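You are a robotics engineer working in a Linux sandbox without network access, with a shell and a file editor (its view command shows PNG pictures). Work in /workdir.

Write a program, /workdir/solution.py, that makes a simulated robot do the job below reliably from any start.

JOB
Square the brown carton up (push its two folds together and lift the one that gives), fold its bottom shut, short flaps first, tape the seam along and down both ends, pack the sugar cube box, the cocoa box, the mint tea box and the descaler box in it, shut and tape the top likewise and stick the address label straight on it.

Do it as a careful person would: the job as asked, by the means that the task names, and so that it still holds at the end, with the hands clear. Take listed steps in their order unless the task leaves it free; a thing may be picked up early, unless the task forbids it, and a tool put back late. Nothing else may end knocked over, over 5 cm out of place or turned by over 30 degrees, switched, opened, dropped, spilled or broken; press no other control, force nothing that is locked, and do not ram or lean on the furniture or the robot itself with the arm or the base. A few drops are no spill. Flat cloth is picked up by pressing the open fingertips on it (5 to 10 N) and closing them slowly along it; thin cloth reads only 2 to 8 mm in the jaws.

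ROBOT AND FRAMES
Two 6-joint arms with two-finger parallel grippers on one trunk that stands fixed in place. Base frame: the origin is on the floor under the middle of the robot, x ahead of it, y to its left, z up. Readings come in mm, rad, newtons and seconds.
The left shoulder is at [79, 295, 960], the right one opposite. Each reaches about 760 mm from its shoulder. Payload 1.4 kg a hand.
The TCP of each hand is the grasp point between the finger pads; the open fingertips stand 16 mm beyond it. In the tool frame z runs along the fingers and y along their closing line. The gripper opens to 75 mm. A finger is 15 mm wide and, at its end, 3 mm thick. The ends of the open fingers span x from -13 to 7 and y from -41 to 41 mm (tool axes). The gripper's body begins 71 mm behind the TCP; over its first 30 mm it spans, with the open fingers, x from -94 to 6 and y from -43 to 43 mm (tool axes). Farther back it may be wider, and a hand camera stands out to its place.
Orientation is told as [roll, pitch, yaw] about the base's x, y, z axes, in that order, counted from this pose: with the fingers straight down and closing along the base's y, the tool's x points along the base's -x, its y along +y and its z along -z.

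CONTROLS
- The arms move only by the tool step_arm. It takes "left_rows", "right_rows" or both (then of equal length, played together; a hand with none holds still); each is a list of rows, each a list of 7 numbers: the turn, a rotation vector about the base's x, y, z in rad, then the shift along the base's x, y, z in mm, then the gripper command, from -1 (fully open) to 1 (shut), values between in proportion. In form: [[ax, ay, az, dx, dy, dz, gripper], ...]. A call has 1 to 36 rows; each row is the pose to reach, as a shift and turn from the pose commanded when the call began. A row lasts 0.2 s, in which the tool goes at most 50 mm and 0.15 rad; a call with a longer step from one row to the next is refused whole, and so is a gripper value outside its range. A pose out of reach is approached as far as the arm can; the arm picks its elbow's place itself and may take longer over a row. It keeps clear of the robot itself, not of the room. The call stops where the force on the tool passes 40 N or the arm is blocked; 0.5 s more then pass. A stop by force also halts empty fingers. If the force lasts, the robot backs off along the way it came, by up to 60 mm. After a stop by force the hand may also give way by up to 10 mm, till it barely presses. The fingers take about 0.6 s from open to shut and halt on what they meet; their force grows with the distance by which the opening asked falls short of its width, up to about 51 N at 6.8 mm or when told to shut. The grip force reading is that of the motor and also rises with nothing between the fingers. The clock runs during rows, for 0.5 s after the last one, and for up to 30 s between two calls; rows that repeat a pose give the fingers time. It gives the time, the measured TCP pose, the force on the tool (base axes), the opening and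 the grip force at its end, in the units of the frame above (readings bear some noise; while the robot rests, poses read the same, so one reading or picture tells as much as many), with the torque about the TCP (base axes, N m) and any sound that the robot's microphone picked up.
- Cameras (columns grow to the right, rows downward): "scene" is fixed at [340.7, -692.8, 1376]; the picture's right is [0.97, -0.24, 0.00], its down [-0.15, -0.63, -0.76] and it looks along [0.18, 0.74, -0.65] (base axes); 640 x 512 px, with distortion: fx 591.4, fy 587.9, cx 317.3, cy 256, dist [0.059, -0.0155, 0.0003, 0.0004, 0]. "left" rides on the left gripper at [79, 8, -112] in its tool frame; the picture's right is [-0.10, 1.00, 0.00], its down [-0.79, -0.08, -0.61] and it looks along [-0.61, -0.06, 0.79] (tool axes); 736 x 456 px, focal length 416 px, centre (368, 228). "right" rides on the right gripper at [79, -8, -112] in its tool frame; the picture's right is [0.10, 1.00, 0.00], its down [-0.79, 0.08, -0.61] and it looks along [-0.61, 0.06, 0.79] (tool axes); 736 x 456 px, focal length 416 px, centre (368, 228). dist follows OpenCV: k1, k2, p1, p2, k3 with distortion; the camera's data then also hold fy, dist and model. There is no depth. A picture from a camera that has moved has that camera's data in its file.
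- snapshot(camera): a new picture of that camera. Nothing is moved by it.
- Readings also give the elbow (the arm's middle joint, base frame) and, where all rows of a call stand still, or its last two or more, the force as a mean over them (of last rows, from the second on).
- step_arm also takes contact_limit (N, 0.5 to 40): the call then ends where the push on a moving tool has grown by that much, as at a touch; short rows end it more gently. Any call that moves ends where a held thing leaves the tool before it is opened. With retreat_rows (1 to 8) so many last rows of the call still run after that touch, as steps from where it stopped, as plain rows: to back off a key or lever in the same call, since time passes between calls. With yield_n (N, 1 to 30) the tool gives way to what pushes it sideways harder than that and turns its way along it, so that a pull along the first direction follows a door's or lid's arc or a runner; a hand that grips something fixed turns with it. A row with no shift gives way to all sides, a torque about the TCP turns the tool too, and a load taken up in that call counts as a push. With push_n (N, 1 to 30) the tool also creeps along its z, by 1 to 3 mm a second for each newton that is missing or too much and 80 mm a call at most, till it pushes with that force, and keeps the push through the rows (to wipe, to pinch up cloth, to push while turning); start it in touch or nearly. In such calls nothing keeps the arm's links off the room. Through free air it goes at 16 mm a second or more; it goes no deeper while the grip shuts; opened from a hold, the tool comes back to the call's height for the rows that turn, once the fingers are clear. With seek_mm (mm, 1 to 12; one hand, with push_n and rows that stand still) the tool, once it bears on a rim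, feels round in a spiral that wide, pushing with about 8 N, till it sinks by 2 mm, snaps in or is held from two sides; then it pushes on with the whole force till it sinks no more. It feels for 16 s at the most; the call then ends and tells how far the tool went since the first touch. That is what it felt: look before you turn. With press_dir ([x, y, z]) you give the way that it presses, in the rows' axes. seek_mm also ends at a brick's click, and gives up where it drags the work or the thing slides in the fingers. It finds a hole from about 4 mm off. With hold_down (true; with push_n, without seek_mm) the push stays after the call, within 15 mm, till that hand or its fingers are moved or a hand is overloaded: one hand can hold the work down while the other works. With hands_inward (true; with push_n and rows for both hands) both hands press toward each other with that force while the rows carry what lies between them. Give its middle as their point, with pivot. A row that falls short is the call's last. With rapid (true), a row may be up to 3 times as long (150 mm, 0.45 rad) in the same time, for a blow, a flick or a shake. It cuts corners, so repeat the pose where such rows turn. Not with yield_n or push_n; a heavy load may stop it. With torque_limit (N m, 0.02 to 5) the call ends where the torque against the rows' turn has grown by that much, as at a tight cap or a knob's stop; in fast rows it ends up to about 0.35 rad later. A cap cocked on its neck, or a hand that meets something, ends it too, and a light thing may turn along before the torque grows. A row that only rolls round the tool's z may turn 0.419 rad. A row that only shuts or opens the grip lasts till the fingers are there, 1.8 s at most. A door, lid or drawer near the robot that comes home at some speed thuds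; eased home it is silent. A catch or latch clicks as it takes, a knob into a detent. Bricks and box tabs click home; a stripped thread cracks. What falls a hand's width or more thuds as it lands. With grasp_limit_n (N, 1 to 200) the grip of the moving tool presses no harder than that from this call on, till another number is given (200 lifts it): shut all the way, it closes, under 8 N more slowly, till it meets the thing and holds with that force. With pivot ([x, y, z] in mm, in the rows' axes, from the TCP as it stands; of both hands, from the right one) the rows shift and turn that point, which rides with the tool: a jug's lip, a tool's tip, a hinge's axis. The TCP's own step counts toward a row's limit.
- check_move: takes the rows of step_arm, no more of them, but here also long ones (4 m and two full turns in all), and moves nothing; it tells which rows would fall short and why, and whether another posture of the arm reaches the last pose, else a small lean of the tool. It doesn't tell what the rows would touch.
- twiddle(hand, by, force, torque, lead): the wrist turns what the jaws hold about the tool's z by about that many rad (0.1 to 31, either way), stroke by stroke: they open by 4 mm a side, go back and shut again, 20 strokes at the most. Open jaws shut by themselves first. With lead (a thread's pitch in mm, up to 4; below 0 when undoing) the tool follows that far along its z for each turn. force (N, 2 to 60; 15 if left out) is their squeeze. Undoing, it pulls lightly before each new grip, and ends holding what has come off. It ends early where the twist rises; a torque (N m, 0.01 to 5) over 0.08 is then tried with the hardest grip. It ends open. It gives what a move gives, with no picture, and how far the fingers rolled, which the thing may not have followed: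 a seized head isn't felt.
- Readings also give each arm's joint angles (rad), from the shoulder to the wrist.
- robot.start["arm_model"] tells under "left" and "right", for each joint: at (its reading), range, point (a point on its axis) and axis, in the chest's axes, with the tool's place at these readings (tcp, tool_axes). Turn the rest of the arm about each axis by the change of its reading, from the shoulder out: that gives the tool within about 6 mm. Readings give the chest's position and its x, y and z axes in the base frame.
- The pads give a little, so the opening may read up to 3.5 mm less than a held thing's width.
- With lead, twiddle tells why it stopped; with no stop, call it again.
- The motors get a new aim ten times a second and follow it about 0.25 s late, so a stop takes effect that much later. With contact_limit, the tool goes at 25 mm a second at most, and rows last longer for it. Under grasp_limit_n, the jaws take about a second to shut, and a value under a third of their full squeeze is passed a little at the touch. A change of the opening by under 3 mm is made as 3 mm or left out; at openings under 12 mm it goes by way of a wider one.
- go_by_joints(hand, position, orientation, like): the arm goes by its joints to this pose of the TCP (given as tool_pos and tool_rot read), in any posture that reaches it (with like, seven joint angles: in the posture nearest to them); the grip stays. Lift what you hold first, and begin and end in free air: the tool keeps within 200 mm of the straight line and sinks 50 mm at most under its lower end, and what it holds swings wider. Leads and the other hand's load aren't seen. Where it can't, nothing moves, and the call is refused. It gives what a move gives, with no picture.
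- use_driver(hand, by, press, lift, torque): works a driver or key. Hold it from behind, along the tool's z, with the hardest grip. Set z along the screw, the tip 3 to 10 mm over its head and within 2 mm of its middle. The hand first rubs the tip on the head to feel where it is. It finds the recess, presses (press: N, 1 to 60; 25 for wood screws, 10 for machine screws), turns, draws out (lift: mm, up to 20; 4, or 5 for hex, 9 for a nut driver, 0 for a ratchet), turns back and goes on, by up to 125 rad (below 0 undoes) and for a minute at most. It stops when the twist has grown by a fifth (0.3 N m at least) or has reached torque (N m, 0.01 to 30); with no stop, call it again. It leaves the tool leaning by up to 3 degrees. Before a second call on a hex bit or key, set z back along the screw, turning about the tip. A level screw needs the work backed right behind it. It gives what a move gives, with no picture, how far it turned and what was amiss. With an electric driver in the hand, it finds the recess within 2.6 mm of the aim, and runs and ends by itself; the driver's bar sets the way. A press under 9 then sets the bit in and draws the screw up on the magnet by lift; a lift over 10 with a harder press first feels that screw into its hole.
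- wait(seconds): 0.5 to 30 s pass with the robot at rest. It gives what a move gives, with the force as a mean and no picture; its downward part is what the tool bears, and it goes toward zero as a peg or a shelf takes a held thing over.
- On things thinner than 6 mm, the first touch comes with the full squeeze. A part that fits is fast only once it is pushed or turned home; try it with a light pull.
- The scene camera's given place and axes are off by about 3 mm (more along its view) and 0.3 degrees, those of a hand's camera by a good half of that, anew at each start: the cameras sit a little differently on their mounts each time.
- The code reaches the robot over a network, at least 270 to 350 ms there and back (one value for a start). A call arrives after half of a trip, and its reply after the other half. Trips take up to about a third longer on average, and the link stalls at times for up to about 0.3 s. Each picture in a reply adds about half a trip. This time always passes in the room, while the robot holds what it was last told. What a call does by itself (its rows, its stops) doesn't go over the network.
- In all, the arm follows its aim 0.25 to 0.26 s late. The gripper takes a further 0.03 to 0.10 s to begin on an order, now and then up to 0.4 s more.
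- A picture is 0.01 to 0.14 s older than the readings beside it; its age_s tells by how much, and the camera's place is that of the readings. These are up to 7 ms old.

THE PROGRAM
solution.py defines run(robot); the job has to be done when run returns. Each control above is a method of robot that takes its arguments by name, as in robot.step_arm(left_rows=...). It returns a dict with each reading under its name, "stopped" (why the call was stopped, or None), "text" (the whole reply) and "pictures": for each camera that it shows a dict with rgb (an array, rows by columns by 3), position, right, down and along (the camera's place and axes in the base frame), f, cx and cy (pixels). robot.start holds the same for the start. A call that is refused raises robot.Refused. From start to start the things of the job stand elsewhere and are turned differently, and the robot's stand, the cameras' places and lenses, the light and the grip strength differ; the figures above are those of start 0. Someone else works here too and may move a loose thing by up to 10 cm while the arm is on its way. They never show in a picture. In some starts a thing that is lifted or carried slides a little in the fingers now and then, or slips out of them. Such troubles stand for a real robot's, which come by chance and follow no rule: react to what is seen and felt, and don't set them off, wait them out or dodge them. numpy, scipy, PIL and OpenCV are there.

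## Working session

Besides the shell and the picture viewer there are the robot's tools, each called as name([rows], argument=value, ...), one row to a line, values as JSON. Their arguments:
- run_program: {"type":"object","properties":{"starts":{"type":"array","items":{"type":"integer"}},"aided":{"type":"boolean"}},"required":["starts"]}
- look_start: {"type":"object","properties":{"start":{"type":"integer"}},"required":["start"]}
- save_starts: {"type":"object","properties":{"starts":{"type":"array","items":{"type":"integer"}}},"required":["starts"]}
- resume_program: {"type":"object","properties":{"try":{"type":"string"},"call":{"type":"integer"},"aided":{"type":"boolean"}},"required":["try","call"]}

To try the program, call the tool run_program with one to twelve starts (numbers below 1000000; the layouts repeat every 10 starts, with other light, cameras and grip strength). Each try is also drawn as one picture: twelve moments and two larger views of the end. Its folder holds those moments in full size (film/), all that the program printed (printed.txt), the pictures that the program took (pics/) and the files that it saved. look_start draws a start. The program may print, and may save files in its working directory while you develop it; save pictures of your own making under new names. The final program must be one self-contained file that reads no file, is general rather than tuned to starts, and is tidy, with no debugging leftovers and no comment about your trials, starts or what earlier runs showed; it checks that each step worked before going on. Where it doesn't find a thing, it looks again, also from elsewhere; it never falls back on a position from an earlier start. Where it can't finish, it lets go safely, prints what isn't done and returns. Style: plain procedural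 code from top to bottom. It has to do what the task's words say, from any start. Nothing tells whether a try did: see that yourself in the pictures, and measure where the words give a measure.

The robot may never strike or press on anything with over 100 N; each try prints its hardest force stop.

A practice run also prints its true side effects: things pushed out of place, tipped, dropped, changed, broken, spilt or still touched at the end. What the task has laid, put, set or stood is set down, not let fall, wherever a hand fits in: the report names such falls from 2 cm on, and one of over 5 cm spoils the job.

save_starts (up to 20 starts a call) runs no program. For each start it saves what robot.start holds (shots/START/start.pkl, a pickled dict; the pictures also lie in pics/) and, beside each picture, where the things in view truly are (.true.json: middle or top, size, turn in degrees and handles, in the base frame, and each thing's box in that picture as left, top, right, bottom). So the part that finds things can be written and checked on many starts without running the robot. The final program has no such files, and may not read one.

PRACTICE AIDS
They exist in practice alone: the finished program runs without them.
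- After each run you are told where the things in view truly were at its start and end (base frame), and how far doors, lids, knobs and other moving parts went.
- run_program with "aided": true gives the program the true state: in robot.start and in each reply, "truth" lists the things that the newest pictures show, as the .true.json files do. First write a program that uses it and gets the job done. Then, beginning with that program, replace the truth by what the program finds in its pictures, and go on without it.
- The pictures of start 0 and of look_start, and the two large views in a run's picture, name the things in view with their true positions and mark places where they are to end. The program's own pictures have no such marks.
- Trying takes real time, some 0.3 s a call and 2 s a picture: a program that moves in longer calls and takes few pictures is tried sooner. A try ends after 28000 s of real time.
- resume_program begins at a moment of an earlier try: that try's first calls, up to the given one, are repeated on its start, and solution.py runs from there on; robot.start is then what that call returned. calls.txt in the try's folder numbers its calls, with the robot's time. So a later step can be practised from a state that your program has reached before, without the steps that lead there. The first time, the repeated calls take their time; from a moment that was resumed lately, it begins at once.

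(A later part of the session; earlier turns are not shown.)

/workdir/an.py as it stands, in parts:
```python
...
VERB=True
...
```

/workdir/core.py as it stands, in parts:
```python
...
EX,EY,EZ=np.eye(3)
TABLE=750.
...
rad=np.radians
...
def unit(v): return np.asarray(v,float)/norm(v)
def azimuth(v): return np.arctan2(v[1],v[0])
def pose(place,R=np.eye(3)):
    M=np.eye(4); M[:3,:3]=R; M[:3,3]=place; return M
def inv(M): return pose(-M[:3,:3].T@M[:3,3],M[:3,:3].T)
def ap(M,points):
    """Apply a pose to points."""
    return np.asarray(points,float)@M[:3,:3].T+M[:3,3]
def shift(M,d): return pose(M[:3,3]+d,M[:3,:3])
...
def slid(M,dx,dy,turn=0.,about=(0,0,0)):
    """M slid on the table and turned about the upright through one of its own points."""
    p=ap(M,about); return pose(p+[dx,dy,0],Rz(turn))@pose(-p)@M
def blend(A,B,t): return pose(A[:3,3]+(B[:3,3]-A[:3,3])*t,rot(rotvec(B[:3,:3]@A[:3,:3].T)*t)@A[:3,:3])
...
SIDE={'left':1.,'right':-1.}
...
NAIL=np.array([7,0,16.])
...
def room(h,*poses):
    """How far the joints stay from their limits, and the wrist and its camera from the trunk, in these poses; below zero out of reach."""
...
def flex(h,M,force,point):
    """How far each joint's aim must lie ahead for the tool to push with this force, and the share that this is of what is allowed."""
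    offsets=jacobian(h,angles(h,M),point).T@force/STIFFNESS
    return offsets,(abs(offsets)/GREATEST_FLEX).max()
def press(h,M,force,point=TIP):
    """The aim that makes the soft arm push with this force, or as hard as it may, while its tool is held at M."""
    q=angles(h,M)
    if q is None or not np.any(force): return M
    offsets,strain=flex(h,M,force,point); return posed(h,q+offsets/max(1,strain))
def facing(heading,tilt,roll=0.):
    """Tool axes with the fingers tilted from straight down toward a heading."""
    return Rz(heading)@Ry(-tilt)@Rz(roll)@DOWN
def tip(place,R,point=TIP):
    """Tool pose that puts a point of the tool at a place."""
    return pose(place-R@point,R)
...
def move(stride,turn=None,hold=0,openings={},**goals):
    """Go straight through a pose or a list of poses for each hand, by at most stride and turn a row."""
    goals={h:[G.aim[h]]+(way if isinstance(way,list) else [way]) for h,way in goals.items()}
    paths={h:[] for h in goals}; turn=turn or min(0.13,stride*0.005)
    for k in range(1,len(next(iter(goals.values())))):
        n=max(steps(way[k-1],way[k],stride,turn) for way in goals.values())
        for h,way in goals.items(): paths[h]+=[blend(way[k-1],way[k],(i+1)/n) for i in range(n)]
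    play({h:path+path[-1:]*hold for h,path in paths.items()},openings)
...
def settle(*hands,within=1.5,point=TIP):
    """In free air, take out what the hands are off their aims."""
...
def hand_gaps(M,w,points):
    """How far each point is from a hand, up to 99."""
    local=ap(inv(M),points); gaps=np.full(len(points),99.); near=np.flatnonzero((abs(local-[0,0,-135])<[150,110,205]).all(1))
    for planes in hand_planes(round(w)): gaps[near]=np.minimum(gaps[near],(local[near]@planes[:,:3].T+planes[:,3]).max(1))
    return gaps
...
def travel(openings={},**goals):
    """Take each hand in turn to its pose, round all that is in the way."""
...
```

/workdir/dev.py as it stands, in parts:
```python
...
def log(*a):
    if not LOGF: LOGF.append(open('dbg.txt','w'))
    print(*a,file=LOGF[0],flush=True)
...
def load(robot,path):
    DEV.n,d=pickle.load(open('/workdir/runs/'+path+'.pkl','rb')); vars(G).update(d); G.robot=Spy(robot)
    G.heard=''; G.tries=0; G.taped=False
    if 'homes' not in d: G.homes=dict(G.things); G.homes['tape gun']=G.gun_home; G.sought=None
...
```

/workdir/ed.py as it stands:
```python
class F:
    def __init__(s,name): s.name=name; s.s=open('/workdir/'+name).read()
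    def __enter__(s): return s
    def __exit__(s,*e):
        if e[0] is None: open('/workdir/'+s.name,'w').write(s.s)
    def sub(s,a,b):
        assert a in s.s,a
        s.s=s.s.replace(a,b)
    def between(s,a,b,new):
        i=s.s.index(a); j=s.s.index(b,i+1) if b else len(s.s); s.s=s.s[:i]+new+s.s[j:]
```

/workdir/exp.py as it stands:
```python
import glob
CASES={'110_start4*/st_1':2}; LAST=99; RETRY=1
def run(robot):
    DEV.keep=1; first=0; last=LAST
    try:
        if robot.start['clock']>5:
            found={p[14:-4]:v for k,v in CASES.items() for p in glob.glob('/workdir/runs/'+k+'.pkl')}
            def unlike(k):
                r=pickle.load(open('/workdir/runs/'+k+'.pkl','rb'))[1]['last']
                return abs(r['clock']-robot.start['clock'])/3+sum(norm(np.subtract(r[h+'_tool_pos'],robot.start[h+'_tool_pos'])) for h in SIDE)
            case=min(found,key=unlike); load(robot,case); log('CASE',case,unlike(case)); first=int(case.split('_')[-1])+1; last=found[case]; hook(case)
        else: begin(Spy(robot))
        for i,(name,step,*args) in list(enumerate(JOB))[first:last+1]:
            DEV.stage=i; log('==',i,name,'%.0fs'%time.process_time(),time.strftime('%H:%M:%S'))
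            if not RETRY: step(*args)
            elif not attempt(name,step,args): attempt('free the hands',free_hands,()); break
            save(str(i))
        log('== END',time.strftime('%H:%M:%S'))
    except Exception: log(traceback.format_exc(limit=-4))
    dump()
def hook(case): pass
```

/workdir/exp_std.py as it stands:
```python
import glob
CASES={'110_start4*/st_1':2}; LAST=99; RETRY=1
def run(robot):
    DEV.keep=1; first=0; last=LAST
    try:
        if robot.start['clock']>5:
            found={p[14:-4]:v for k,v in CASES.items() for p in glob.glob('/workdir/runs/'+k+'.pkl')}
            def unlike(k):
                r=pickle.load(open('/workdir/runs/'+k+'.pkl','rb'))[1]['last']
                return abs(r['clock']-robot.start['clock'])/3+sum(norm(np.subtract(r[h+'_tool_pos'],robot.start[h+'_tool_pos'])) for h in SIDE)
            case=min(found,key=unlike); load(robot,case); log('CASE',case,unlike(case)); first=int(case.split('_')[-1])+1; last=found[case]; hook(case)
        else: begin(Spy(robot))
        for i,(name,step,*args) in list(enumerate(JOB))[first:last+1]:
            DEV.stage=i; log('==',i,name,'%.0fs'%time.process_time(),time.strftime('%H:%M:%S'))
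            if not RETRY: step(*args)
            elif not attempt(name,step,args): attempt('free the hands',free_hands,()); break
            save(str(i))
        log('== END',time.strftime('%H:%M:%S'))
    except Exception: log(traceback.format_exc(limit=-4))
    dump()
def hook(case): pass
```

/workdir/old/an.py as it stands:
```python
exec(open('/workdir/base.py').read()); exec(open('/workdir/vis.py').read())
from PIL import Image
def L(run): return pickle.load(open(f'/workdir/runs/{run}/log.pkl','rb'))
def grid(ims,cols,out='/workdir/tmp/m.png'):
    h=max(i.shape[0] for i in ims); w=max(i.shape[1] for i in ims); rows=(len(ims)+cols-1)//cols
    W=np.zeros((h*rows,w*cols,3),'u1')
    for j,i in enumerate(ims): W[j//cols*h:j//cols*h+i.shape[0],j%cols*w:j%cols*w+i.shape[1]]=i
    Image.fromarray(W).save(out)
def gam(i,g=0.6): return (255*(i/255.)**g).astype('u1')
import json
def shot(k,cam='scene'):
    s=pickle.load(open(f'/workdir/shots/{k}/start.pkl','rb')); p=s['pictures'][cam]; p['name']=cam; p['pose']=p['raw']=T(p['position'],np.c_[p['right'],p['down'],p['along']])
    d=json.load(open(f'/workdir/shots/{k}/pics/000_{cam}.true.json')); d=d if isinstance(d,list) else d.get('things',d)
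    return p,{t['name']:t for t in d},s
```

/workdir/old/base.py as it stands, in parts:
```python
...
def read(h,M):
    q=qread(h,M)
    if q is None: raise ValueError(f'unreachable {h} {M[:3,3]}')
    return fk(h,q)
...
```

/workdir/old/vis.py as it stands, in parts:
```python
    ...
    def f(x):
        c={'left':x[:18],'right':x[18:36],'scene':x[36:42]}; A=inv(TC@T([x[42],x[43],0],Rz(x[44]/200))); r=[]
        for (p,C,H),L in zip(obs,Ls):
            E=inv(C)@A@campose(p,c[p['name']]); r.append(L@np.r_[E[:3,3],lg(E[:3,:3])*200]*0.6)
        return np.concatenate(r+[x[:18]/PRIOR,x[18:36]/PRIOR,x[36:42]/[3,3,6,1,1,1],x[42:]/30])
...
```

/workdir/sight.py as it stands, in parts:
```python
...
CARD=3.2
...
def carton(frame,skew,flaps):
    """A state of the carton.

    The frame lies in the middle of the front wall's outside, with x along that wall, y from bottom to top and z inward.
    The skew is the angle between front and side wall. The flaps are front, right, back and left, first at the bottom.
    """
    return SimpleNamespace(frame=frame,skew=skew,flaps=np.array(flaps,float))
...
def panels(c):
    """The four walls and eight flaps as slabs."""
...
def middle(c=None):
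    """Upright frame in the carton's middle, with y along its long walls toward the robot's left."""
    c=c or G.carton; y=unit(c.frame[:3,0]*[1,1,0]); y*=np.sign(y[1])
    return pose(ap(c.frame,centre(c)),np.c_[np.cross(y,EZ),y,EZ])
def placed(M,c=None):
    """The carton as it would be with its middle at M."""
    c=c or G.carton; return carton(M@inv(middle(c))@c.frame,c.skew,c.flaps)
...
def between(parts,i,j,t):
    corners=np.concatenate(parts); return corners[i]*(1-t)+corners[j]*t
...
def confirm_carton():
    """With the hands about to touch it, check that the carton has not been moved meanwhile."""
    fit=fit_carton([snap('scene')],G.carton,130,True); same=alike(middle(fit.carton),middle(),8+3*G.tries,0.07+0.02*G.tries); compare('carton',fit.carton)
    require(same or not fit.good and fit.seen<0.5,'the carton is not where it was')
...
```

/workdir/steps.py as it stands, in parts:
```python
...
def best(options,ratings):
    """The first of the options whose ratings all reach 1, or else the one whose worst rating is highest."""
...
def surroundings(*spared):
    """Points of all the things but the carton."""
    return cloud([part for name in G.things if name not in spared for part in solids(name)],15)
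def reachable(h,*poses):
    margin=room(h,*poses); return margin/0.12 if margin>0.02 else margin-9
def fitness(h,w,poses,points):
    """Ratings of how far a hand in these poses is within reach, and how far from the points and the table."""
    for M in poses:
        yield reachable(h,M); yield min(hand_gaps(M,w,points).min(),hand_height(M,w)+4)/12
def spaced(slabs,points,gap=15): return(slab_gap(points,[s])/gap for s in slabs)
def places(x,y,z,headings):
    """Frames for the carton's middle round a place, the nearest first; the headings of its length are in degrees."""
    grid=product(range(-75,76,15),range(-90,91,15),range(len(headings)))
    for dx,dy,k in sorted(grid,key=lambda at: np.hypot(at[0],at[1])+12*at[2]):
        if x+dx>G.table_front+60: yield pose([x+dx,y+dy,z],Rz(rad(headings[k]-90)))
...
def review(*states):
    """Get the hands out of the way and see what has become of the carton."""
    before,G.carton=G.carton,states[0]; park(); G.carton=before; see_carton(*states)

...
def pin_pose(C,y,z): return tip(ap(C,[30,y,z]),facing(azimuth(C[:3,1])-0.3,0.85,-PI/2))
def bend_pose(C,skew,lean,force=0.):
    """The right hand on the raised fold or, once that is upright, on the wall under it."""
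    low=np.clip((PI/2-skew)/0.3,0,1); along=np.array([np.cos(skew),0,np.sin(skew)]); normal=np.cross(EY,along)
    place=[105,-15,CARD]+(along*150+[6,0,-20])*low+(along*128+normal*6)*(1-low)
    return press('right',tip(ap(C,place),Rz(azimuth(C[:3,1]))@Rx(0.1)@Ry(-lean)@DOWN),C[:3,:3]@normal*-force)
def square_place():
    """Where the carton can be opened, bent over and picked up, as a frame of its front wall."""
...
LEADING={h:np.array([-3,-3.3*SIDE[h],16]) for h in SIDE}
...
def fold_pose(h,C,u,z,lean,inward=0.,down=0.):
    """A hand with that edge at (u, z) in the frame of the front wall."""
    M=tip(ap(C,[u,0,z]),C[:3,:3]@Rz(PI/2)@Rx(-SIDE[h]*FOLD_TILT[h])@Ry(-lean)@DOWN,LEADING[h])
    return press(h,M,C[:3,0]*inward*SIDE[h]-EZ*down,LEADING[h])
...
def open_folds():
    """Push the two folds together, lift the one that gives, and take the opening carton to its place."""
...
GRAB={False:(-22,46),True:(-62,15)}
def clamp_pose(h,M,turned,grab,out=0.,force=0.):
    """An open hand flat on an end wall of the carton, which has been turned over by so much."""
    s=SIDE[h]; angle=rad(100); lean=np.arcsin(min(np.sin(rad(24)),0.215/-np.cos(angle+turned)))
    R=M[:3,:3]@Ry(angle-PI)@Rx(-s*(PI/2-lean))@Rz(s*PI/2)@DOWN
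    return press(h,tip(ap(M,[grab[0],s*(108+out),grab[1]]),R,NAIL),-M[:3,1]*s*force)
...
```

```bash
cd /workdir && for s in 50 51 52 53 54 55 56 57 58 59; do echo "--- $s"; sed -n '/^== 2 /,/^== 3 /p' runs/126_start$s/dbg.txt | grep -e 'table' -e 'skid' -e 'take_folds' -e TROUBLE -e 'square_place' -e pushable -e 'contact' -e '^  folds' | tr -s ' ' | cut -c1-110 | tr '\n' '|' ; echo; done
```

```text
--- 50
 best of rated 1.00 @3 square_place.<locals>.ratings| best of rated 1.00 @4 take_folds.<locals>.<lambda>| table -0.02781280926023122 10.575061435008294 0.25 0.15000000000000002| contact 1.816968257193606| contact 0.3469475949419927| folds 357.07033399591046| folds 349.04429131124664| folds 345.7325730391827| folds 346.8412842991267|
--- 51
 best of rated 1.00 @9 square_place.<locals>.ratings| best of rated 1.00 @4 take_folds.<locals>.<lambda>| table 2.461036722153761 10.544290695868195 0.30000000000000004 0.15000000000000002| contact 6.870979178361484| contact -0.7922491294829239| folds 358.59970168400247| folds 348.6540001956313| folds 344.5650169550755| folds 348.2943040832609|
--- 52
 best of rated 0.89 @45 square_place.<locals>.ratings| best of rated 1.00 @3 take_folds.<locals>.<lambda>| table 1.4265628039583618 10.928161339157494 0.0 0.25| contact 6.108945956632887| contact -4.390119530604347| contact -0.4759633420826148| folds 359.1787659899002| folds 350.56837695953635| folds 346.38749599987665| folds 348.07714930221385|
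--- 53
 best of rated 0.56 @48 square_place.<locals>.ratings| best of rated 0.10 @4 take_folds.<locals>.<lambda>| table 6.526815875863759 10.385799962303691 0.45 0.25| contact 0.3285444513785212| folds 359.7068231634124| folds 350.6644031584114| folds 345.9723774389568| folds 348.3320954941953|
--- 54
 best of rated 0.39 @48 square_place.<locals>.ratings| best of rated 0.98 @3 take_folds.<locals>.<lambda>| table -0.9828342205826317 9.484361992337208 0.0 0.25| contact 0.7086064932272986| folds 360.13715491384124| folds 352.53438727827034| folds 349.8945225630807| folds 349.3316904493315|
--- 55
 best of rated 1.00 @1 square_place.<locals>.ratings| best of rated 1.00 @6 open_folds.<locals>.pushable| skid [ 533. -189.9] [ 533. -189.9] [106. 82.]| best of rated -0.13 @4 take_folds.<locals>.<lambda>| table -1.854919308834896 15.405766738478297 0.30000000000000004 0.45| contact -0.0054761318647198465| folds 358.3071093946904| best of rated 1.00 @3 take_folds.<locals>.<lambda>|TROUBLE a move was cut short (stopped in row 2 (right hand): the force on the tool passed its limit at 40 N (t| best of rated 1.00 @1 square_place.<locals>.ratings| best of rated 1.00 @3 take_folds.<locals>.<lambda>| table -3.790162187685585 15.541162638943604 0.15000000000000002 0.65| contact 2.769169249313485| contact 3.00233639366877| contact -2.1733255180328666| contact -3.7127480832752386| folds 356.6529762302328| folds 345.9803291836765| folds 343.83606603466535| folds 347.59242041615835|
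--- 56
 best of rated 0.95 @9 square_place.<locals>.ratings| best of rated 1.00 @1 open_folds.<locals>.pushable| skid [432.1 -86.4] [432.1 -86.4] [109.5 90. ]| best of rated 0.95 @9 take_folds.<locals>.<lambda>| table 0.040874080648080735 9.208649221021606 0.0 0.5| contact -2.0244327006291556| folds 359.4386741165482| best of rated 0.98 @3 take_folds.<locals>.<lambda>| table 0.9074948171626751 10.704327165673718 0.0 0.1| contact 1.499058406736582| contact -0.8022259069722537| folds 356.4759607701879| folds 350.1390430480653| folds 346.87225163141994| folds 346.2138621935721|
--- 57
 best of rated 1.00 @1 square_place.<locals>.ratings| best of rated -0.04 @4 take_folds.<locals>.<lambda>| table 7.706877169422228 10.992769040050346 0.4 0.2| contact 3.204591619272671| contact 0.4284755529343389| folds 317.90942617004174|TROUBLE the fingers missed the folds [('open_folds', 831), ('take_folds', 806), ('check_folds', 809)]| best of rated 1.00 @1 square_place.<locals>.ratings| best of rated -0.23 @4 take_folds.<locals>.<lambda>| table 8.749472276684452 9.734444285907733 0.4 0.0| contact 2.9466775942803913| contact 2.610281453287868| contact -2.153550812682555| contact 2.8656225227367162| folds 346.5145481847658| folds 208.465422075146|TROUBLE the fingers missed the folds [('open_folds', 835), ('check_folds', 809)]| best of rated 1.00 @1 square_place.<locals>.ratings| best of rated -0.05 @6 take_folds.<locals>.<lambda>| table -0.009875782754228624 7.352565109771585 0.55 0.0| contact 2.0403581774713855| contact 1.9689138988058348| contact -0.5359334057390237| folds 352.1098735600965| folds 343.4790868837941| folds 343.7603387869235| folds 351.6288327621712|TROUBLE the carton stayed flat []| best of rated 1.00 @1 square_place.<locals>.ratings| best of rated 0.09 @4 take_folds.<locals>.<lambda>|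 table 4.368872071304256 8.357035087755994 0.5 0.0| contact 3.5544671688584515| contact 1.0511434823952612| contact -0.48476749462400015| folds 353.4357860341074| folds 343.7316813065512| folds 339.59260653114313| folds 344.49006514974343|TROUBLE a move was cut short (stopped in row 3 (left hand): the force on the tool passed its limit at 40 N (th|
--- 58
 best of rated 0.65 @9 square_place.<locals>.ratings| best of rated 1.00 @4 open_folds.<locals>.pushable| skid [441.9 -77.7] [441.9 -77.7] [104.4 90. ]| best of rated 0.45 @2 take_folds.<locals>.<lambda>| table 3.229344535043925 8.196277784264787 0.35000000000000003 0.1| contact -0.21542890556384187| folds 363.3170089047067| best of rated 1.00 @3 take_folds.<locals>.<lambda>| table -0.5236083142268946 17.288607624062212 0.0 0.75| contact 1.156820186426632| contact -2.7267564189951194| contact -0.1593224800605526| folds 363.73780698662637| folds 358.0207288407226| folds 353.9830826360505| folds 354.96257792872586|
--- 59
 best of rated 1.00 @45 square_place.<locals>.ratings| best of rated 1.00 @3 take_folds.<locals>.<lambda>| table -2.251783430611562 10.788582770562725 0.0 0.25| contact 3.6917214440491257| contact 2.4755118761922343| contact -0.29393062148825244| folds 314.99125374410994|TROUBLE the fingers missed the folds [('open_folds', 831), ('take_folds', 806), ('check_folds', 809)]| best of rated 1.00 @45 square_place.<locals>.ratings| best of rated 1.00 @3 take_folds.<locals>.<lambda>| table -2.083312640220525 12.68232537086732 0.0 0.45| contact 4.644637522451239| contact 0.713478412602587| folds 316.5667248393702|TROUBLE the fingers missed the folds [('open_folds', 831), ('take_folds', 806), ('check_folds', 809)]| best of rated 1.00 @45 square_place.<locals>.ratings| best of rated 1.00 @3 take_folds.<locals>.<lambda>|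 table -1.7385644957931312 10.334804946094096 0.0 0.35000000000000003| contact 1.5461450058853714| contact -1.289402348306977| contact 0.11744545885499491| folds 361.688743735699| folds 354.86323713976225| folds 351.4216850745241| folds 350.00545340623444|
```

View /workdir/runs/126_start57/film.png

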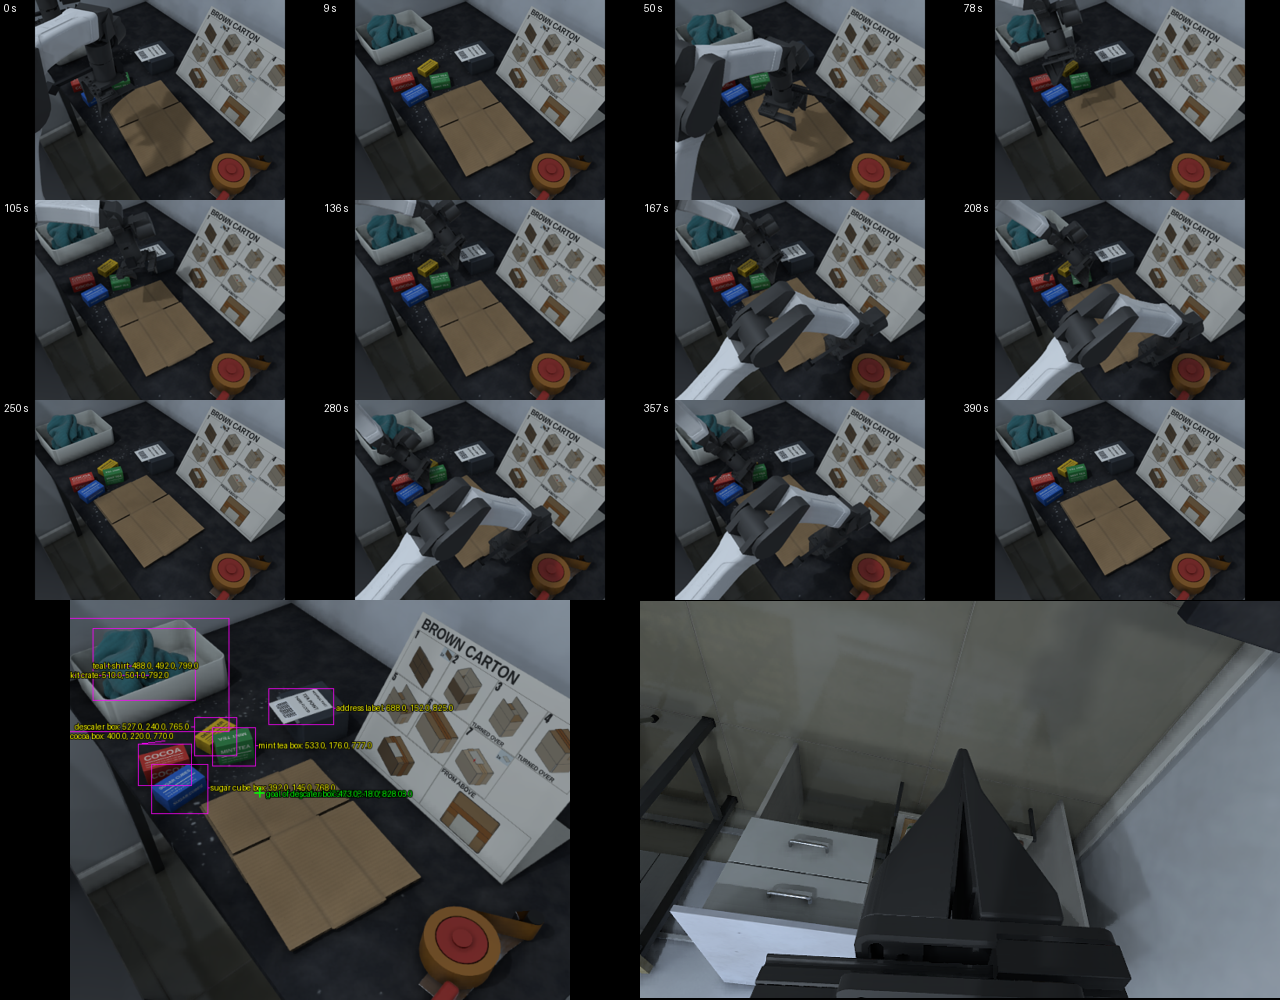

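```bash
cd /workdir && cp steps.py steps_v126.py && cp core.py core_v126.py && cp sight.py sight_v126.py && cp main.py main_v126.py && python3 - <<'EOF'
from ed import F
with F('steps.py') as f:
    f.between("def skid(M,N):","def open_folds():",'''def skid_spot(h,M): return ap(M,[0,SIDE[h]*95,0])*[1,1,0]+EZ*(TABLE+3*CARD)
def skid_pose(h,M,z=0.,force=(0,0,0)): return press(h,tip(skid_spot(h,M)+EZ*z,facing(-0.6*SIDE[h],0.5),NAIL),force,NAIL)
def skid(M,N):
    """Press the fingertips on the flat carton and slide it."""
    down=-EZ*6; pull={h:unit(skid_spot(h,N)-skid_spot(h,M))*3.3 for h in SIDE}
    travel({'left':30,'right':30},**{h:skid_pose(h,M,50) for h in SIDE}); confirm_carton()
    move(12,**{h:skid_pose(h,M,10) for h in SIDE}); settle('left','right'); move(6,hold=1,**{h:[skid_pose(h,M),skid_pose(h,M,0,down)] for h in SIDE})
    move(8,hold=1,**{h:[skid_pose(h,blend(M,N,t),0,down+pull[h]) for t in np.linspace(0,1,6)] for h in SIDE})
    move(8,**{h:[skid_pose(h,N,0,down),skid_pose(h,N),skid_pose(h,N,50)] for h in SIDE})
''')
EOF
cp exp_std.py exp.py; sed -i "s#^CASES=.*#CASES={'126_start5*/st_1':1}; LAST=99; RETRY=0#" exp.py
cat >> exp.py <<'EOF'
def hook(case):
    for d,turn in(((0,-40),0),((-30,-10),0.25),((0,0),-0.3),((30,50),0)):
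        M=middle(); N=slid(M,*d,turn); skid(M,N); review(placed(N)); log('RESULT',(inv(N)@middle())[:3,3],np.degrees(azimuth((inv(N)@middle())[:3,0])))
EOF
sh mk.sh; grep SAVED runs/126_start5[3578]/dbg.txt | grep ' 1 call'
```

```text
runs/126_start53/dbg.txt:SAVED 1 call 62
runs/126_start55/dbg.txt:SAVED 1 call 62
runs/126_start57/dbg.txt:SAVED 1 call 62
runs/126_start58/dbg.txt:SAVED 1 call 64
```

resume_program(try="126_start57", call=62, aided=true)

```text
start 57: the program ran to its end; ended at 280 s after 51 calls; force stops 0; side effects: none; picture: runs/127_start57/film.png
truly, at the start (base frame, mm): sugar cube box middle [405.0, 127.0, 768.0], turned 2.0 degrees; brown carton inside top [484.0, -27.0, 828.0], turned -98.0 degrees; cocoa box middle [400.0, 220.0, 770.0], turned -14.0 degrees; mint tea box middle [521.0, 132.0, 770.0], turned -21.0 degrees; descaler box middle [527.0, 240.0, 765.0], turned 16.0 degrees; address label middle [688.0, 152.0, 825.0], turned -100.0 degrees; brown carton back bottom flap middle [419.0, -169.0, 761.0], turned to 0.0 degrees (shut 90.0, open 0.0); brown carton right bottom flap middle [418.0, -199.0, 754.0], turned to -0.0 degrees (shut 90.0, open 0.0); brown carton front bottom flap middle [440.0, -20.0, 752.0], turned to 0.0 degrees (shut 90.0, open 0.0); brown carton left bottom flap middle [448.0, 9.0, 758.0], turned to 0.0 degrees (shut 90.0, open 0.0); brown carton back wall middle [506.0, -181.0, 761.0], turned to 178.0 degrees (shut 90.0, open 0.0); brown carton right wall middle [502.0, -211.0, 754.0], turned to 2.0 degrees (shut 90.0, open 0.0); brown carton left wall middle [532.0, -3.0, 758.0], turned to 2.0 degrees (shut 90.0, open 0.0); brown carton back top flap middle [594.0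, -194.0, 761.0], turned to 0.0 degrees (shut 90.0, open 0.0); teal t-shirt middle [488.0, 492.0, 799.0], its own corners (two of the hem, then the upper outer ends) [[495.0, 400.0, 758.0], [470.0, 503.0, 757.0], [611.0, 412.0, 767.0], [428.0, 425.0, 756.0]], the middle of its top edge [519.0, 601.0, 759.0], 12% lying open; brown carton right top flap middle [586.0, -223.0, 754.0], turned to -0.0 degrees (shut 90.0, open 0.0)
truly, at the end (base frame, mm): sugar cube box middle [405.0, 127.0, 768.0], turned 2.0 degrees; brown carton inside top [502.0, -29.0, 828.0], turned -104.0 degrees; cocoa box middle [400.0, 220.0, 770.0], turned -14.0 degrees; mint tea box middle [521.0, 132.0, 770.0], turned -21.0 degrees; descaler box middle [527.0, 240.0, 765.0], turned 16.0 degrees; address label middle [688.0, 152.0, 825.0], turned -100.0 degrees; teal t-shirt middle [488.0, 492.0, 799.0], its own corners (two of the hem, then the upper outer ends) [[495.0, 400.0, 758.0], [470.0, 503.0, 757.0], [611.0, 412.0, 767.0], [428.0, 425.0, 756.0]], the middle of its top edge [519.0, 601.0, 759.0], 12% lying open; kit crate middle [510.0, 501.0, 792.0], turned 0.0 degrees
truly, parts that move: brown carton back bottom flap turns from 90 (shut) to 0 (open) degrees: 0 at the start, 0 to 0 on the way, 0 at the end; brown carton right bottom flap turns from 90 (shut) to 0 (open) degrees: -0 at the start, -0 to -0 on the way, 0 at the end; brown carton front bottom flap turns from 90 (shut) to 0 (open) degrees: 0 at the start, 0 to 0.1 on the way, 0.1 at the end; brown carton left bottom flap turns from 90 (shut) to 0 (open) degrees: 0 at the start, 0 to 0 on the way, 0 at the end; brown carton back wall turns from 90 (shut) to 0 (open) degrees: 178 at the start, 178 to 178 on the way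, 178 at the end; brown carton right wall turns from 90 (shut) to 0 (open) degrees: 2 at the start, 2 to 2 on the way, 2 at the end; brown carton left wall turns from 90 (shut) to 0 (open) degrees: 2 at the start, 2 to 2 on the way, 2 at the end; brown carton back top flap turns from 90 (shut) to 0 (open) degrees: 0 at the start, 0 to 0 on the way, 0 at the end
```

```bash
cd /workdir && grep -v -e route -e '^  carton' runs/127_start57/dbg.txt | tr -s ' ' | cut -c1-200 | head -64
```

```text
CASE 126_start57/st_1 1.6863703305157007
#63 t=128 L [524.7 -12.4 828.4] e=[-1.4 -1. 1.5] F=[-3.1 2.1 0.2] w=29.6; 
#64 t=134 R [ 495. -202.5 825.5] e=[-4.9 -1.2 -1.6] F=[-1.3 -1.8 1.7] w=30.0; 
 SEE carton [ 514. -107. 756.] 82 sk 2 [0 0 0 0 0 0 0 0] err [-3. 0.2 -0.3] 0.1 true sk 2 [0 0 0 0 0 0 0 0] tilt 0
#66 t=136 L [525.2 -12.2 790.3] e=[-0.9 -0.8 3.4] F=[-1.8 0.1 2.4] w=29.6; R [ 498.3 -201.9 788. ] e=[-1.4 -0.5 1. ] F=[-1.2 -1.1 2.8] w=30.0; 
#67 t=137 L [527. -13.3 787.6] e=[ 0.9 -1.9 0.7] F=[-1.1 1.7 1.1] w=29.6; R [ 498.2 -200.8 785.6] e=[-1.5 0.5 -1.5] F=[-1.4 -1. 0.9] w=30.0; 
#68 t=139 L [524.8 -11.1 784.6] e=[-1.4 0.4 -2.4] F=[-5.5 3.2 0.5] w=29.6; R [ 499.8 -200.8 786.3] e=[ 0. 0.5 -0.7] F=[-4. -0.9 0.3] w=30.0; 
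#69 t=140 L [525.7 -10.9 785.3] e=[-0.5 0.6 -1.8] F=[-5.4 3.8 0.2] w=29.6; 
#70 t=143 L [524.3 -9.4 771.6] e=[ 20.9 -14.8 27.3] F=[ 0.6 -1. 6.8] w=29.6; R [ 498.4 -201.2 775.4] e=[25.8 7.8 20.9] F=[-0.4 -0.9 8.8] w=30.0; 
#71 t=146 L [522.7 -53.3 771.8] e=[18.3 5.4 21.9] F=[-8. 7.7 5.3] w=29.6; R [ 501.2 -245.8 777.3] e=[28.2 19.4 23.6] F=[5.7 4.1 4.5] w=30.0; 
#72 t=150 L [524.3 -48.7 816.5] e=[ -2.2 2.8 -10.7] F=[-5. 4. -2.8] w=29.6; R [ 500.6 -240.5 823.1] e=[ 0.9 0.8 -3.8] F=[ 0.1 1. -2. ] w=30.0; 
#73 t=156 L [ 228. 524.8 1004.8] e=[-3.2 0.4 0.6] F=[2.9 2.3 0.6] w=29.6; 
#74 t=161 R [ 124. -568.3 1001.3] e=[ 1.5 -3.1 1.1] F=[-0.2 0.2 -2.1] w=30.0; 
 SEE carton [ 515. -146. 755.] 82 sk 2 [0 0 0 0 0 0 0 0]
RESULT [ 0.8 0.8 -0.6] 0.11154660651930204
#76 t=168 L [524.4 -52.2 826. ] e=[-2.5 -1.5 -1. ] F=[-3.6 2.2 -0.3] w=29.6; 
#77 t=172 R [ 501.5 -240.9 827.4] e=[ 0.7 -0.2 0.4] F=[-2.2 0.5 1.3] w=30.0; 
 SEE carton [ 515. -146. 755.] 82 sk 2 [0 0 0 0 0 0 0 0] err [-2.7 0.4 -0.8] 0.2 true sk 2 [0 0 0 0 0 0 0 0] tilt 0
#79 t=175 L [527.2 -51.5 785.6] e=[ 0.3 -0.8 -1.4] F=[ 1.5 -2. 1.7] w=29.6; R [ 502.5 -240.6 788.8] e=[1.8 0.1 1.8] F=[ 0.2 -0.6 1.4] w=30.0; 
#80 t=176 L [526.2 -50.8 785.2] e=[-0.7 -0. -1.8] F=[ 2.6 -2.1 -0.4] w=29.6; R [ 499.7 -240.7 784. ] e=[-1.1 0. -3. ] F=[-1.7 0.5 1.3] w=30.0; 
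#81 t=178 L [524.7 -50. 784.7] e=[-2.2 0.8 -2.4] F=[-1.7 1.2 -0.4] w=29.6; R [ 499.2 -239.8 784.6] e=[-1.7 0.9 -2.4] F=[-1.3 -1.2 -0.2] w=30.0; 
#82 t=179 L [525.5 -49.8 784.9] e=[-1.5 1. -2.2] F=[ 1. -0.4 -0.9] w=29.6; R [ 497.7 -239.9 784.6] e=[-3.2 0.8 -2.5] F=[ 2.8 0.1 -2. ] w=30.0; 
#83 t=182 L [522.5 -47.4 771.3] e=[ 17.2 -14.5 29.2] F=[-2.3 1.3 5. ] w=29.6; R [ 500.5 -241.9 776.5] e=[26.7 4. 21.3] F=[-0.9 -0.4 7.3] w=30.0; 
#84 t=186 L [470.9 -62. 771.4] e=[ 43.2 -19.3 33.7] F=[ 6.8 -3. 4.9] w=29.6; R [ 496.8 -256.7 777.6] e=[44.3 14.3 28.3] F=[4.1 1.9 4.5] w=30.0; 
#85 t=190 L [474.7 -58.3 821.7] e=[ 1.4 2.2 -5.3] F=[-0.8 0.3 -2.1] w=29.6; R [ 496.7 -252.3 827.3] e=[ 2.3 -1.2 0.4] F=[ 0.4 0.9 -1.7] w=30.0; 
#86 t=196 L [ 231. 526.2 1004.3] e=[-0. 2. 0.1] F=[3.8 1.3 1.6] w=29.6; 
#87 t=201 R [ 120.3 -568.7 1004.2] e=[-2. -3.6 4.1] F=[ 1.1 -1.1 -2.2] w=30.0; 
 SEE carton [ 491. -155. 755.] 96 sk 2 [0 0 0 0 0 0 0 0]
RESULT [5.7 0.4 0. ] -0.9252499998288224
#89 t=208 L [483.7 -63. 830.8] e=[ 3.4 -3.9 3.9] F=[ 1.5 -0.9 0.3] w=29.6; 
#90 t=213 R [ 502.2 -251.7 835.3] e=[ 3.6 -1.5 8.3] F=[-0.3 -0.4 1.3] w=30.0; 
 SEE carton [ 491. -155. 756.] 95 sk 2 [0 0 0 0 0 0 0 0] err [-2.8 0. -0.8] 0.2 true sk 2 [0 0 0 0 0 0 0 0] tilt 0
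#92 t=215 L [481.1 -61.6 791.1] e=[ 0.7 -2.4 4.2] F=[-3.3 2. 1.8] w=29.6; R [ 501.2 -251.1 791.2] e=[ 2.7 -1. 4.3] F=[-0.9 -0.9 2.6] w=30.0; 
#93 t=216 L [483. -59.3 789. ] e=[2.8 0.1 2.1] F=[-0.1 0.7 1.9] w=29.6; R [ 498.4 -250.4 785.3] e=[-0.2 -0.2 -1.7] F=[0.9 0.1 1.5] w=30.0; 
#94 t=218 L [480.1 -58.4 784.2] e=[-0.3 1. -2.8] F=[ 1.1 -0.9 1.7] w=29.6; R [ 496.7 -249.5 785.1] e=[-2. 0.7 -1.9] F=[ 0.8 -0.3 -0.3] w=30.0; 
#95 t=219 L [480. -58.4 784.2] e=[-0.3 0.9 -2.8] F=[ 1.9 -0.9 -0.3] w=29.6; R [ 497.7 -250.3 786. ] e=[-1. -0.1 -1.1] F=[-0.7 0.1 -2.1] w=30.0; 
#96 t=222 L [476.7 -54.6 770.9] e=[ 16.9 -14.5 25.6] F=[-2.2 1.4 6.2] w=29.6; R [ 497.4 -251.4 775.8] e=[25.7 3.3 20.2] F=[-0.8 -0.4 8.4] w=30.0; 
#97 t=225 L [514.9 -54.6 772. ] e=[ 1.9 -10.3 17.4] F=[-4.1 0.2 3.6] w=29.6; R [ 467.4 -251.6 776.3] e=[54. 1. 27.8] F=[ 5.7 -1. 4.8] w=30.0; 
#98 t=229 L [507.6 -56.6 819. ] e=[-1.3 4.5 -8.3] F=[ 7.5 -4.9 -1. ] w=29.6; R [ 472.4 -250.5 825.8] e=[ 2.2 -1.9 -1.2] F=[-1.2 -0.1 -4.1] w=30.0; 
#99 t=235 L [ 226.4 524.1 1005.1] e=[-4.9 -0.3 0.8] F=[2.5 1.2 0.8] w=29.6; 
#100 t=240 R [ 120.9 -569.4 999.7] e=[-1.6 -4.3 -0.4] F=[ 0.3 -0.1 -0.8] w=30.0; 
 SEE carton [ 495. -158. 755.] 76 sk 2 [0 0 0 0 0 0 0 0]
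RESULT [ 5.1 -2.7 0. ] -2.385970522388546
#102 t=247 L [518.2 -63.2 823. ] e=[ 1.1 2.2 -4. ] F=[-6.9 4.6 0.4] w=29.6; 
#103 t=252 R [ 471.2 -250.2 830.9] e=[0.4 1.3 4. ] F=[-0.1 -0.4 1.8] w=30.0; 
 SEE carton [ 495. -159. 756.] 76 sk 2 [0 0 0 0 0 0 0 0] err [-3. 0.1 -0.7] 0.1 true sk 2 [0 0 0 0 0 0 0 0] tilt 0
#105 t=254 L [518.4 -63.4 786.5] e=[ 1.3 1.9 -0.6] F=[-5. 4.1 1.9] w=29.6; R [ 472.3 -250.2 788.7] e=[1.5 1.4 1.8] F=[ 0.7 -0.1 2.5] w=30.0; 
#106 t=256 L [513.5 -63.1 778. ] e=[-3.6 2.5 -9.1] F=[-8.8 7.2 -0.1] w=29.6; R [ 471.4 -251.3 786.7] e=[ 0.5 0.1 -0.3] F=[-0.5 -0.9 0. ] w=30.0; 
#107 t=257 L [516.3 -65.5 786.5] e=[-0.8 -0.1 -0.5] F=[-2.5 2.8 -0.8] w=29.6; 
#108 t=260 L [514.2 -63.9 773.2] e=[ 18.5 -17.1 31.3] F=[0. 0.5 5.4] w=29.6; R [ 469.4 -252.5 775. ] e=[24.8 3.5 17.3] F=[-3.1 0. 10. ] w=30.0; 
#109 t=264 L [548. -9.6 772.2] e=[ 11.1 -32.1 29.5] F=[ 2. -5.5 3. ] w=29.6; R [ 501.4 -200. 776.6] e=[12.8 -8.1 13.4] F=[-4.5 -3. 5.1] w=30.0; 
#110 t=268 L [546.5 -15.8 824.1] e=[-0.6 -0.3 -2.9] F=[ 5.6 -4.6 -1.7] w=29.6; R [ 500.3 -202.6 822.4] e=[-0.6 -1.1 -4.6] F=[ 0.8 0.4 -2.7] w=30.0; 
#111 t=274 L [ 232.1 522.2 1005.2] e=[ 0.9 -2.2 1. ] F=[2.5 2. 1.3] w=29.6; 
#112 t=280 R [ 123. -569.2 1002.5] e=[ 0.5 -4.2 2.5] F=[ 0.3 -1.9 0.1] w=30.0; 
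 SEE carton [ 525. -112. 755.] 77 sk 2 [0 0 0 0 0 0 0 0]
RESULT [ 0.5 -3.3 0. ] 0.8045572288743928
== END 12:17:35
```

```bash
cd /workdir && cat an.py | head -30; cat dry.py | head -80; cat dryall.sh
```

```text
for f in ('core','sight','steps','main','dev'): exec(compile(open(f'/workdir/{f}.py').read(),f,'exec'))
import json
DEV.truth={}
from PIL import Image
def log(*a):
    if VERB: print(*a)
VERB=True
def fresh():
    G.__dict__.update(errors={'left':np.zeros(18),'right':np.zeros(18),'scene':np.zeros(6)},gains={},things={},carton=None,load={h:np.zeros((0,4)) for h in SIDE},sizes={n:np.array(b[1],float) for n,b in BOXES.items()})
def shot(k,cam='scene'):
    s=pickle.load(open(f'/workdir/shots/{k}/start.pkl','rb')); fresh(); G.last=s
    G.robot=SimpleNamespace(snapshot=lambda camera: s); p=snap(cam)
    d=json.load(open(f'/workdir/shots/{k}/pics/000_{cam}.true.json')); d=d if isinstance(d,list) else d.get('things',d)
    return p,{t['name']:t for t in d},s
def L(run): return pickle.load(open(f'/workdir/runs/{run}/log.pkl','rb'))
def grid(ims,cols,out='/workdir/tmp/m.png'):
    h=max(i.shape[0] for i in ims); w=max(i.shape[1] for i in ims); rows=(len(ims)+cols-1)//cols
    W=np.zeros((h*rows,w*cols,3),'u1')
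    for j,i in enumerate(ims): W[j//cols*h:j//cols*h+i.shape[0],j%cols*w:j%cols*w+i.shape[1]]=i
    Image.fromarray(W).save(out)
def gam(i,g=0.6): return (255*(i/255.)**g).astype('u1')
def draw(p,parts,img=None,col=(0,255,0)):
    if img is None: img=gam(p['rgb']); img[~p['open']]=img[~p['open']]//2+np.array([60,0,60],'u1')
    i,j,t,n=outline(p,parts,4)
    for u in project(p,between(parts,i,j,t)): cv2.circle(img,(u*4).astype(int).clip(-9999,9999).tolist(),3,col,-1,cv2.LINE_AA,2)
    return img
def small(i,f): return cv2.resize(i,None,fx=f,fy=f,interpolation=cv2.INTER_AREA)
def restore(e):
    vars(G).update(pickle.loads(e['G'])); p=dict(e['p']); n=p['rgb'].shape[:2]; p['open']=np.unpackbits(e['open'])[:n[0]*n[1]].reshape(n)>0; DEV.truth=e['truth']
    if not hasattr(G,'drawings'): G.drawings=np.zeros((512,640),bool)
import os,sys,json,glob
os.makedirs('/workdir/tmp/dry',exist_ok=True)
for f in ('core','sight','steps','main','dev'): exec(compile(open(f'/workdir/{f}.py').read(),f'/workdir/{f}.py','exec'))
os.chdir('/workdir/tmp/dry')
V='-v' in sys.argv; NOTES=[]
def log(*a):
    s=' '.join(map(str,a))
    if V: print(s)
    if 'best of' in s and float(s.split()[3])<0.6 and 'fold_lean' not in s or 'lack' in s and 'gap' in s and float(s.split()[-3])<12: NOTES.append(s.strip().replace('best of rated ','').split('.<')[0])
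def layout(k):
    T={}
    for s in range(k,50,10):
        for f in glob.glob(f'/workdir/shots/{s}/pics/*.true.json'):
            d=json.load(open(f)); d=d if isinstance(d,list) else d.get('things',d)
            for t in d: T[t['name']]=t
    return T
def leaflet(k,name='leaflet'):
    path=f'/workdir/tmp/dry/{name}{k}.npy'
    for j in range(k,50,10):
        if os.path.exists(path): break
        s=pickle.load(open(f'/workdir/shots/{j}/start.pkl','rb')); G.last=s; G.robot=SimpleNamespace(snapshot=lambda camera: s); p=real_snap('scene')
        balance(p,G.carton); M=locate(name,[p],pose([*USUAL[name][0],TABLE]),*USUAL[name][1:])
        if M is not None: np.save(path,M)
    if not os.path.exists(path): print('MISSING',k,name); return {2:pose([614,269,825],Rz(0))}[k]
    return np.load(path)
real_snap,real_play,real_require=snap,play,require
real_press=press; PLAIN={}
def press(h,M,force,point=TIP):
    P=real_press(h,M,force,point); PLAIN[P.tobytes()]=M; return P
real_move=move
def move(stride,turn=None,hold=0,openings={},**goals):
    goals={h:way if isinstance(way,list) else [way] for h,way in goals.items()}
    line=sys._getframe(1).f_lineno
    for h,way in goals.items(): worst('room',room(h,*way),h+f' pressed line {line} #{np.argmin([room(h,M) for M in way])}')
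    return real_move(stride,turn,hold,openings,**{h:[P if G.held[h] and h=='right' else PLAIN.get(P.tobytes(),P) for P in way] for h,way in goals.items()})
class Mock:
    Refused=KeyError; start=None
    def step_arm(s,**k): return dict(G.last,text='snap',stopped=None)
    def wait(s,seconds): return G.last
def here(h): return G.aim[h]
def joints(h): return G.q[h]
def width(h): return G.opening[h]
def snap(name): return dict(open=np.zeros((2,2),bool))
def settle(*a,**k): pass
def spot(*a): pass
def share(*a): return 1.
def listen(): return 'rip'
def sight_gun(): return G.held['right'].grasp
def inspect(name,h,point,distance): overlook(h,ap(G.things[name],point),distance)
def find(*a): pass
def confirm_carton(): pass
def see_carton(*states,**k): G.carton=states[0]
def compare(*a): pass
def require(c,m):
    if not c and 'reach' in m: raise Trouble(m)
W={}
def worst(key,value,tag):
    if value<W.get(key,(1e9,))[0]: W[key]=(value,tag)
def play(paths,openings={},**options):
    paths={h:[shift(M,EZ*max(0,TABLE-ap(M,FINGER[:4])[:,2].min())) for M in path] for h,path in paths.items()}
    names=list(G.things); groups=[cloud(solids(n),12) for n in names]; points=np.concatenate(groups); first=np.cumsum([0]+[len(g) for g in groups[:-1]])
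    for i in range(0,len(next(iter(paths.values()))),2):
        q=dict(G.q)
        for h in paths:
            worst('room',room(h,paths[h][i]),h); q[h]=angles(h,paths[h][i])
            if q[h] is None: raise Trouble('out of reach '+h)
        for h in paths:
            M=paths[h][i]; w=G.opening[h]; balls=np.r_[links(h,q[h]),carried(h,M)]
            gaps=np.minimum.reduceat(np.minimum((cdist(points,balls[:,:3])-balls[:,3]).min(1),hand_gaps(M,w,points)),first)
            for n,g in zip(names,gaps):
                if n not in SPARE and g<W.get('thing',(1e9,))[0]:
                    P=groups[names.index(n)]; j=hand_gaps(M,w,P).argmin(); worst('thing',g,f'{h} {n} tcp{M[:3,3].round()} at{P[j].round()} tool{ap(inv(M),P[j]).round()}')
            worst('table',hand_height(M,w),h)
        ML=posed('left',q['left']); MR=posed('right',q['right']); V=np.concatenate(hand_parts(G.opening['right'])); V=ap(MR,np.r_[V,(V+np.roll(V,1,0))/2,(V+np.roll(V,2,0))/2,(V+np.roll(V,4,0))/2][:len(V)*4])
        o=np.r_[links('right',q['right']),carried('right',MR)]; a=links('left',q['left'])
        worst('arms',min((cdist(a[:,:3],o[:,:3])-a[:,3:]-o[:,3]).min(),hand_gaps(ML,G.opening['left'],V).min(),(hand_gaps(ML,G.opening['left'],o[:,:3])-o[:,3]).min(),(hand_gaps(MR,G.opening['right'],a[:,:3])-a[:,3]).min()),f'L{ap(inv(middle()),ML[:3,3]).round()} R{ap(inv(middle()),MR[:3,3]).round()}')
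    real_play(paths,openings,**options); return 'snap'
for k in [int(a) for a in sys.argv[1:] if a.isdigit()]:
    T=layout(k); s=pickle.load(open(f'/workdir/shots/{k}/start.pkl','rb')); G.last=s; G.errors={'left':np.zeros(18),'right':np.zeros(18),'scene':np.zeros(6)}
    G.sent,G.q,G.aim,G.lag,G.trim,G.park,G.things,G.held,G.load,G.weight=({} for _ in range(10)); G.opening={h:75. for h in SIDE}; G.adrift=set(); G.heard=''; G.tries=0; G.taped=False; G.outcomes=[]
(python3 dry.py 0 1 2 3 4 -a > tmp/d1.txt 2>&1 &  python3 dry.py 5 6 7 8 9 -a > tmp/d2.txt 2>&1; wait); cat tmp/d1.txt tmp/d2.txt | tr -s ' ' | sed 's/\. /,/g' | sed "s/\['arms -6.82 L\[-2,75,14.\] R\[ -2,-75,14.\]'\]//" | grep -v -e "-> \[[^]]*\] [0-9]* [0-9]*s *$" -e "${1:-nothing}" | cut -c1-190
```

```bash
cd /workdir && python3 - <<'EOF'
from ed import F
with F('steps.py') as f:
    f.between("def square_place():","# The edge of the shut fingertips","")
    f.between("def fold_lean(h,points,*stages):","def skid_spot(h,M):",'''# Where each hand has its edge while the carton is opened, and how hard it pushes there.
FOLD_WAY={'left':((-113,90,0),(-112,3,0),(-105,3,20),(-135,60,0)),'right':((263,90,0),(262,2,0),(254,35,0),(255,9,20))}
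RAISED_FOLD=((115,145,5),(200,150,0))
def fold_lean(h,C,points,stages):
    """How far a hand best leans its fingers in these stages at a fold, and how well that will do."""
    def ratings(lean):
        for *at,force in stages:
            M=fold_pose(h,C,*at,lean); yield reachable(h,fold_pose(h,C,*at,lean,force))/1.2; yield hand_gaps(M,0,points).min()/12
            # The arms push hardest across their own length.
            if room(h,M)>0: yield 7-6*flex(h,M,C[:3,0]*force,LEADING[h])[1]
    lean=best(np.arange(0,0.8,0.05),ratings); return lean,min(ratings(lean))
def square_fitness(M,points):
    """Ratings of a place of the flat carton for opening it and bending it over."""
    C=placed(M).frame
    for skew in(2,31,90,138): yield from spaced(panels(carton(C,rad(skew),np.zeros(8))),points)
    yield from fitness('left',0,[pin_pose(C,*at) for at in((-165,55),(-135,14),(-112,3))],points); yield reachable('left',press('left',pin_pose(C,-112,3),-EZ*9))
    yield from fitness('right',0,[shift(bend_pose(C,rad(31),0.4),C[:3,0]*15)],points)
    for h in SIDE: yield fold_lean(h,C,points,FOLD_WAY[h])[1]
''')
EOF
cat > t1.py <<'EOF'
exec(open('an.py').read()); VERB=False
import time
for s in range(50,60):
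    DEV.n,d=pickle.load(open(f'runs/126_start{s}/st_1.pkl','rb')); vars(G).update(d); points=surroundings(); t=time.time()
    M=best(places(495,-110,middle()[2,3],[90,82,98,74]),lambda M: square_fitness(M,points)); r=np.array(list(square_fitness(M,points))); C=placed(M).frame
    p=np.array(list(square_fitness(middle(),points)))
    print(s,middle()[:2,3],round(np.degrees(azimuth(middle()[:3,1]))),'%.2f@%d'%(p.min(),p.argmin()),'->',M[:2,3],round(np.degrees(azimuth(M[:3,1]))),'%.2f@%d/%d'%(r.min(),r.argmin(),len(r)),[fold_lean(h,C,points,FOLD_WAY[h]) for h in SIDE],fold_lean('right',C,points,RAISED_FOLD),'%.0fs'%(time.time()-t),
      [round(min(fitness(h,36,[clamp_pose(h,pose([*C[:2,3],828],M[:3,:3]),0,GRAB[False],20)],points)),2) for h in SIDE])
EOF
python3 t1.py | sed 's/np.float64//g' | sed -E 's/([0-9]\.[0-9]{2})[0-9]+/\1/g'
```

```text
50 [ 484.7 -134.6] 73 0.52@10 -> [ 495. -125.] 82 0.99@57/59 [((0.75), (0.99)), ((0.35), (0.99))] ((0.0), (1.84)) 1s [(1.24), (1.6)]
51 [500.8 -67.4] 69 0.28@10 -> [480. -65.] 90 0.75@50/59 [((0.15), (0.96)), ((0.75), (0.96))] ((0.0), (1.29)) 9s [(-0.24), (1.74)]
52 [459.4 -32.6] 90 -9.08@50 -> [480. -65.] 82 0.74@47/59 [((0.4), (0.98)), ((0.55), (1.10))] ((0.0), (2.29)) 8s [(0.15), (0.86)]
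53 [ 473.1 -118.6] 81 -0.37@57 -> [ 480. -155.] 82 0.38@39/59 [((0.4), (0.44)), ((0.60), (1.18))] ((0.0), (2.64)) 8s [(-0.16), (0.76)]
54 [ 403.4 -131.7] 90 -9.41@48 -> [ 450. -170.] 74 0.26@50/59 [((0.75), (0.46)), ((0.45), (0.98))] ((0.0), (3.15)) 8s [(-0.2), (-9.03)]
55 [ 533.  -189.9] 106 -1.86@57 -> [ 495. -155.] 90 1.05@58/59 [((0.0), (1.08)), ((0.5), (1.04))] ((0.05), (1.29)) 2s [(1.39), (1.12)]
56 [432.1 -86.4] 109 -9.24@54 -> [ 480. -125.] 82 0.88@57/59 [((0.30), (0.88)), ((0.60), (0.99))] ((0.0), (1.99)) 5s [(0.65), (1.32)]
57 [ 514.2 -106.4] 82 -0.57@57 -> [ 495. -170.] 90 0.83@10/59 [((0.15), (1.09)), ((0.70), (1.02))] ((0.0), (1.03)) 6s [(0.65), (0.67)]
58 [441.9 -77.7] 104 -9.19@50 -> [465. -95.] 74 0.52@57/59 [((0.1), (0.52)), ((0.5), (1.09))] ((0.0), (2.98)) 11s [(-0.21), (-9.04)]
59 [ 451.3 -117.5] 83 -9.08@50 -> [ 480. -125.] 82 0.91@8/59 [((0.05), (1.67)), ((0.75), (0.91))] ((0.0), (1.22)) 6s [(1.47), (1.28)]
```

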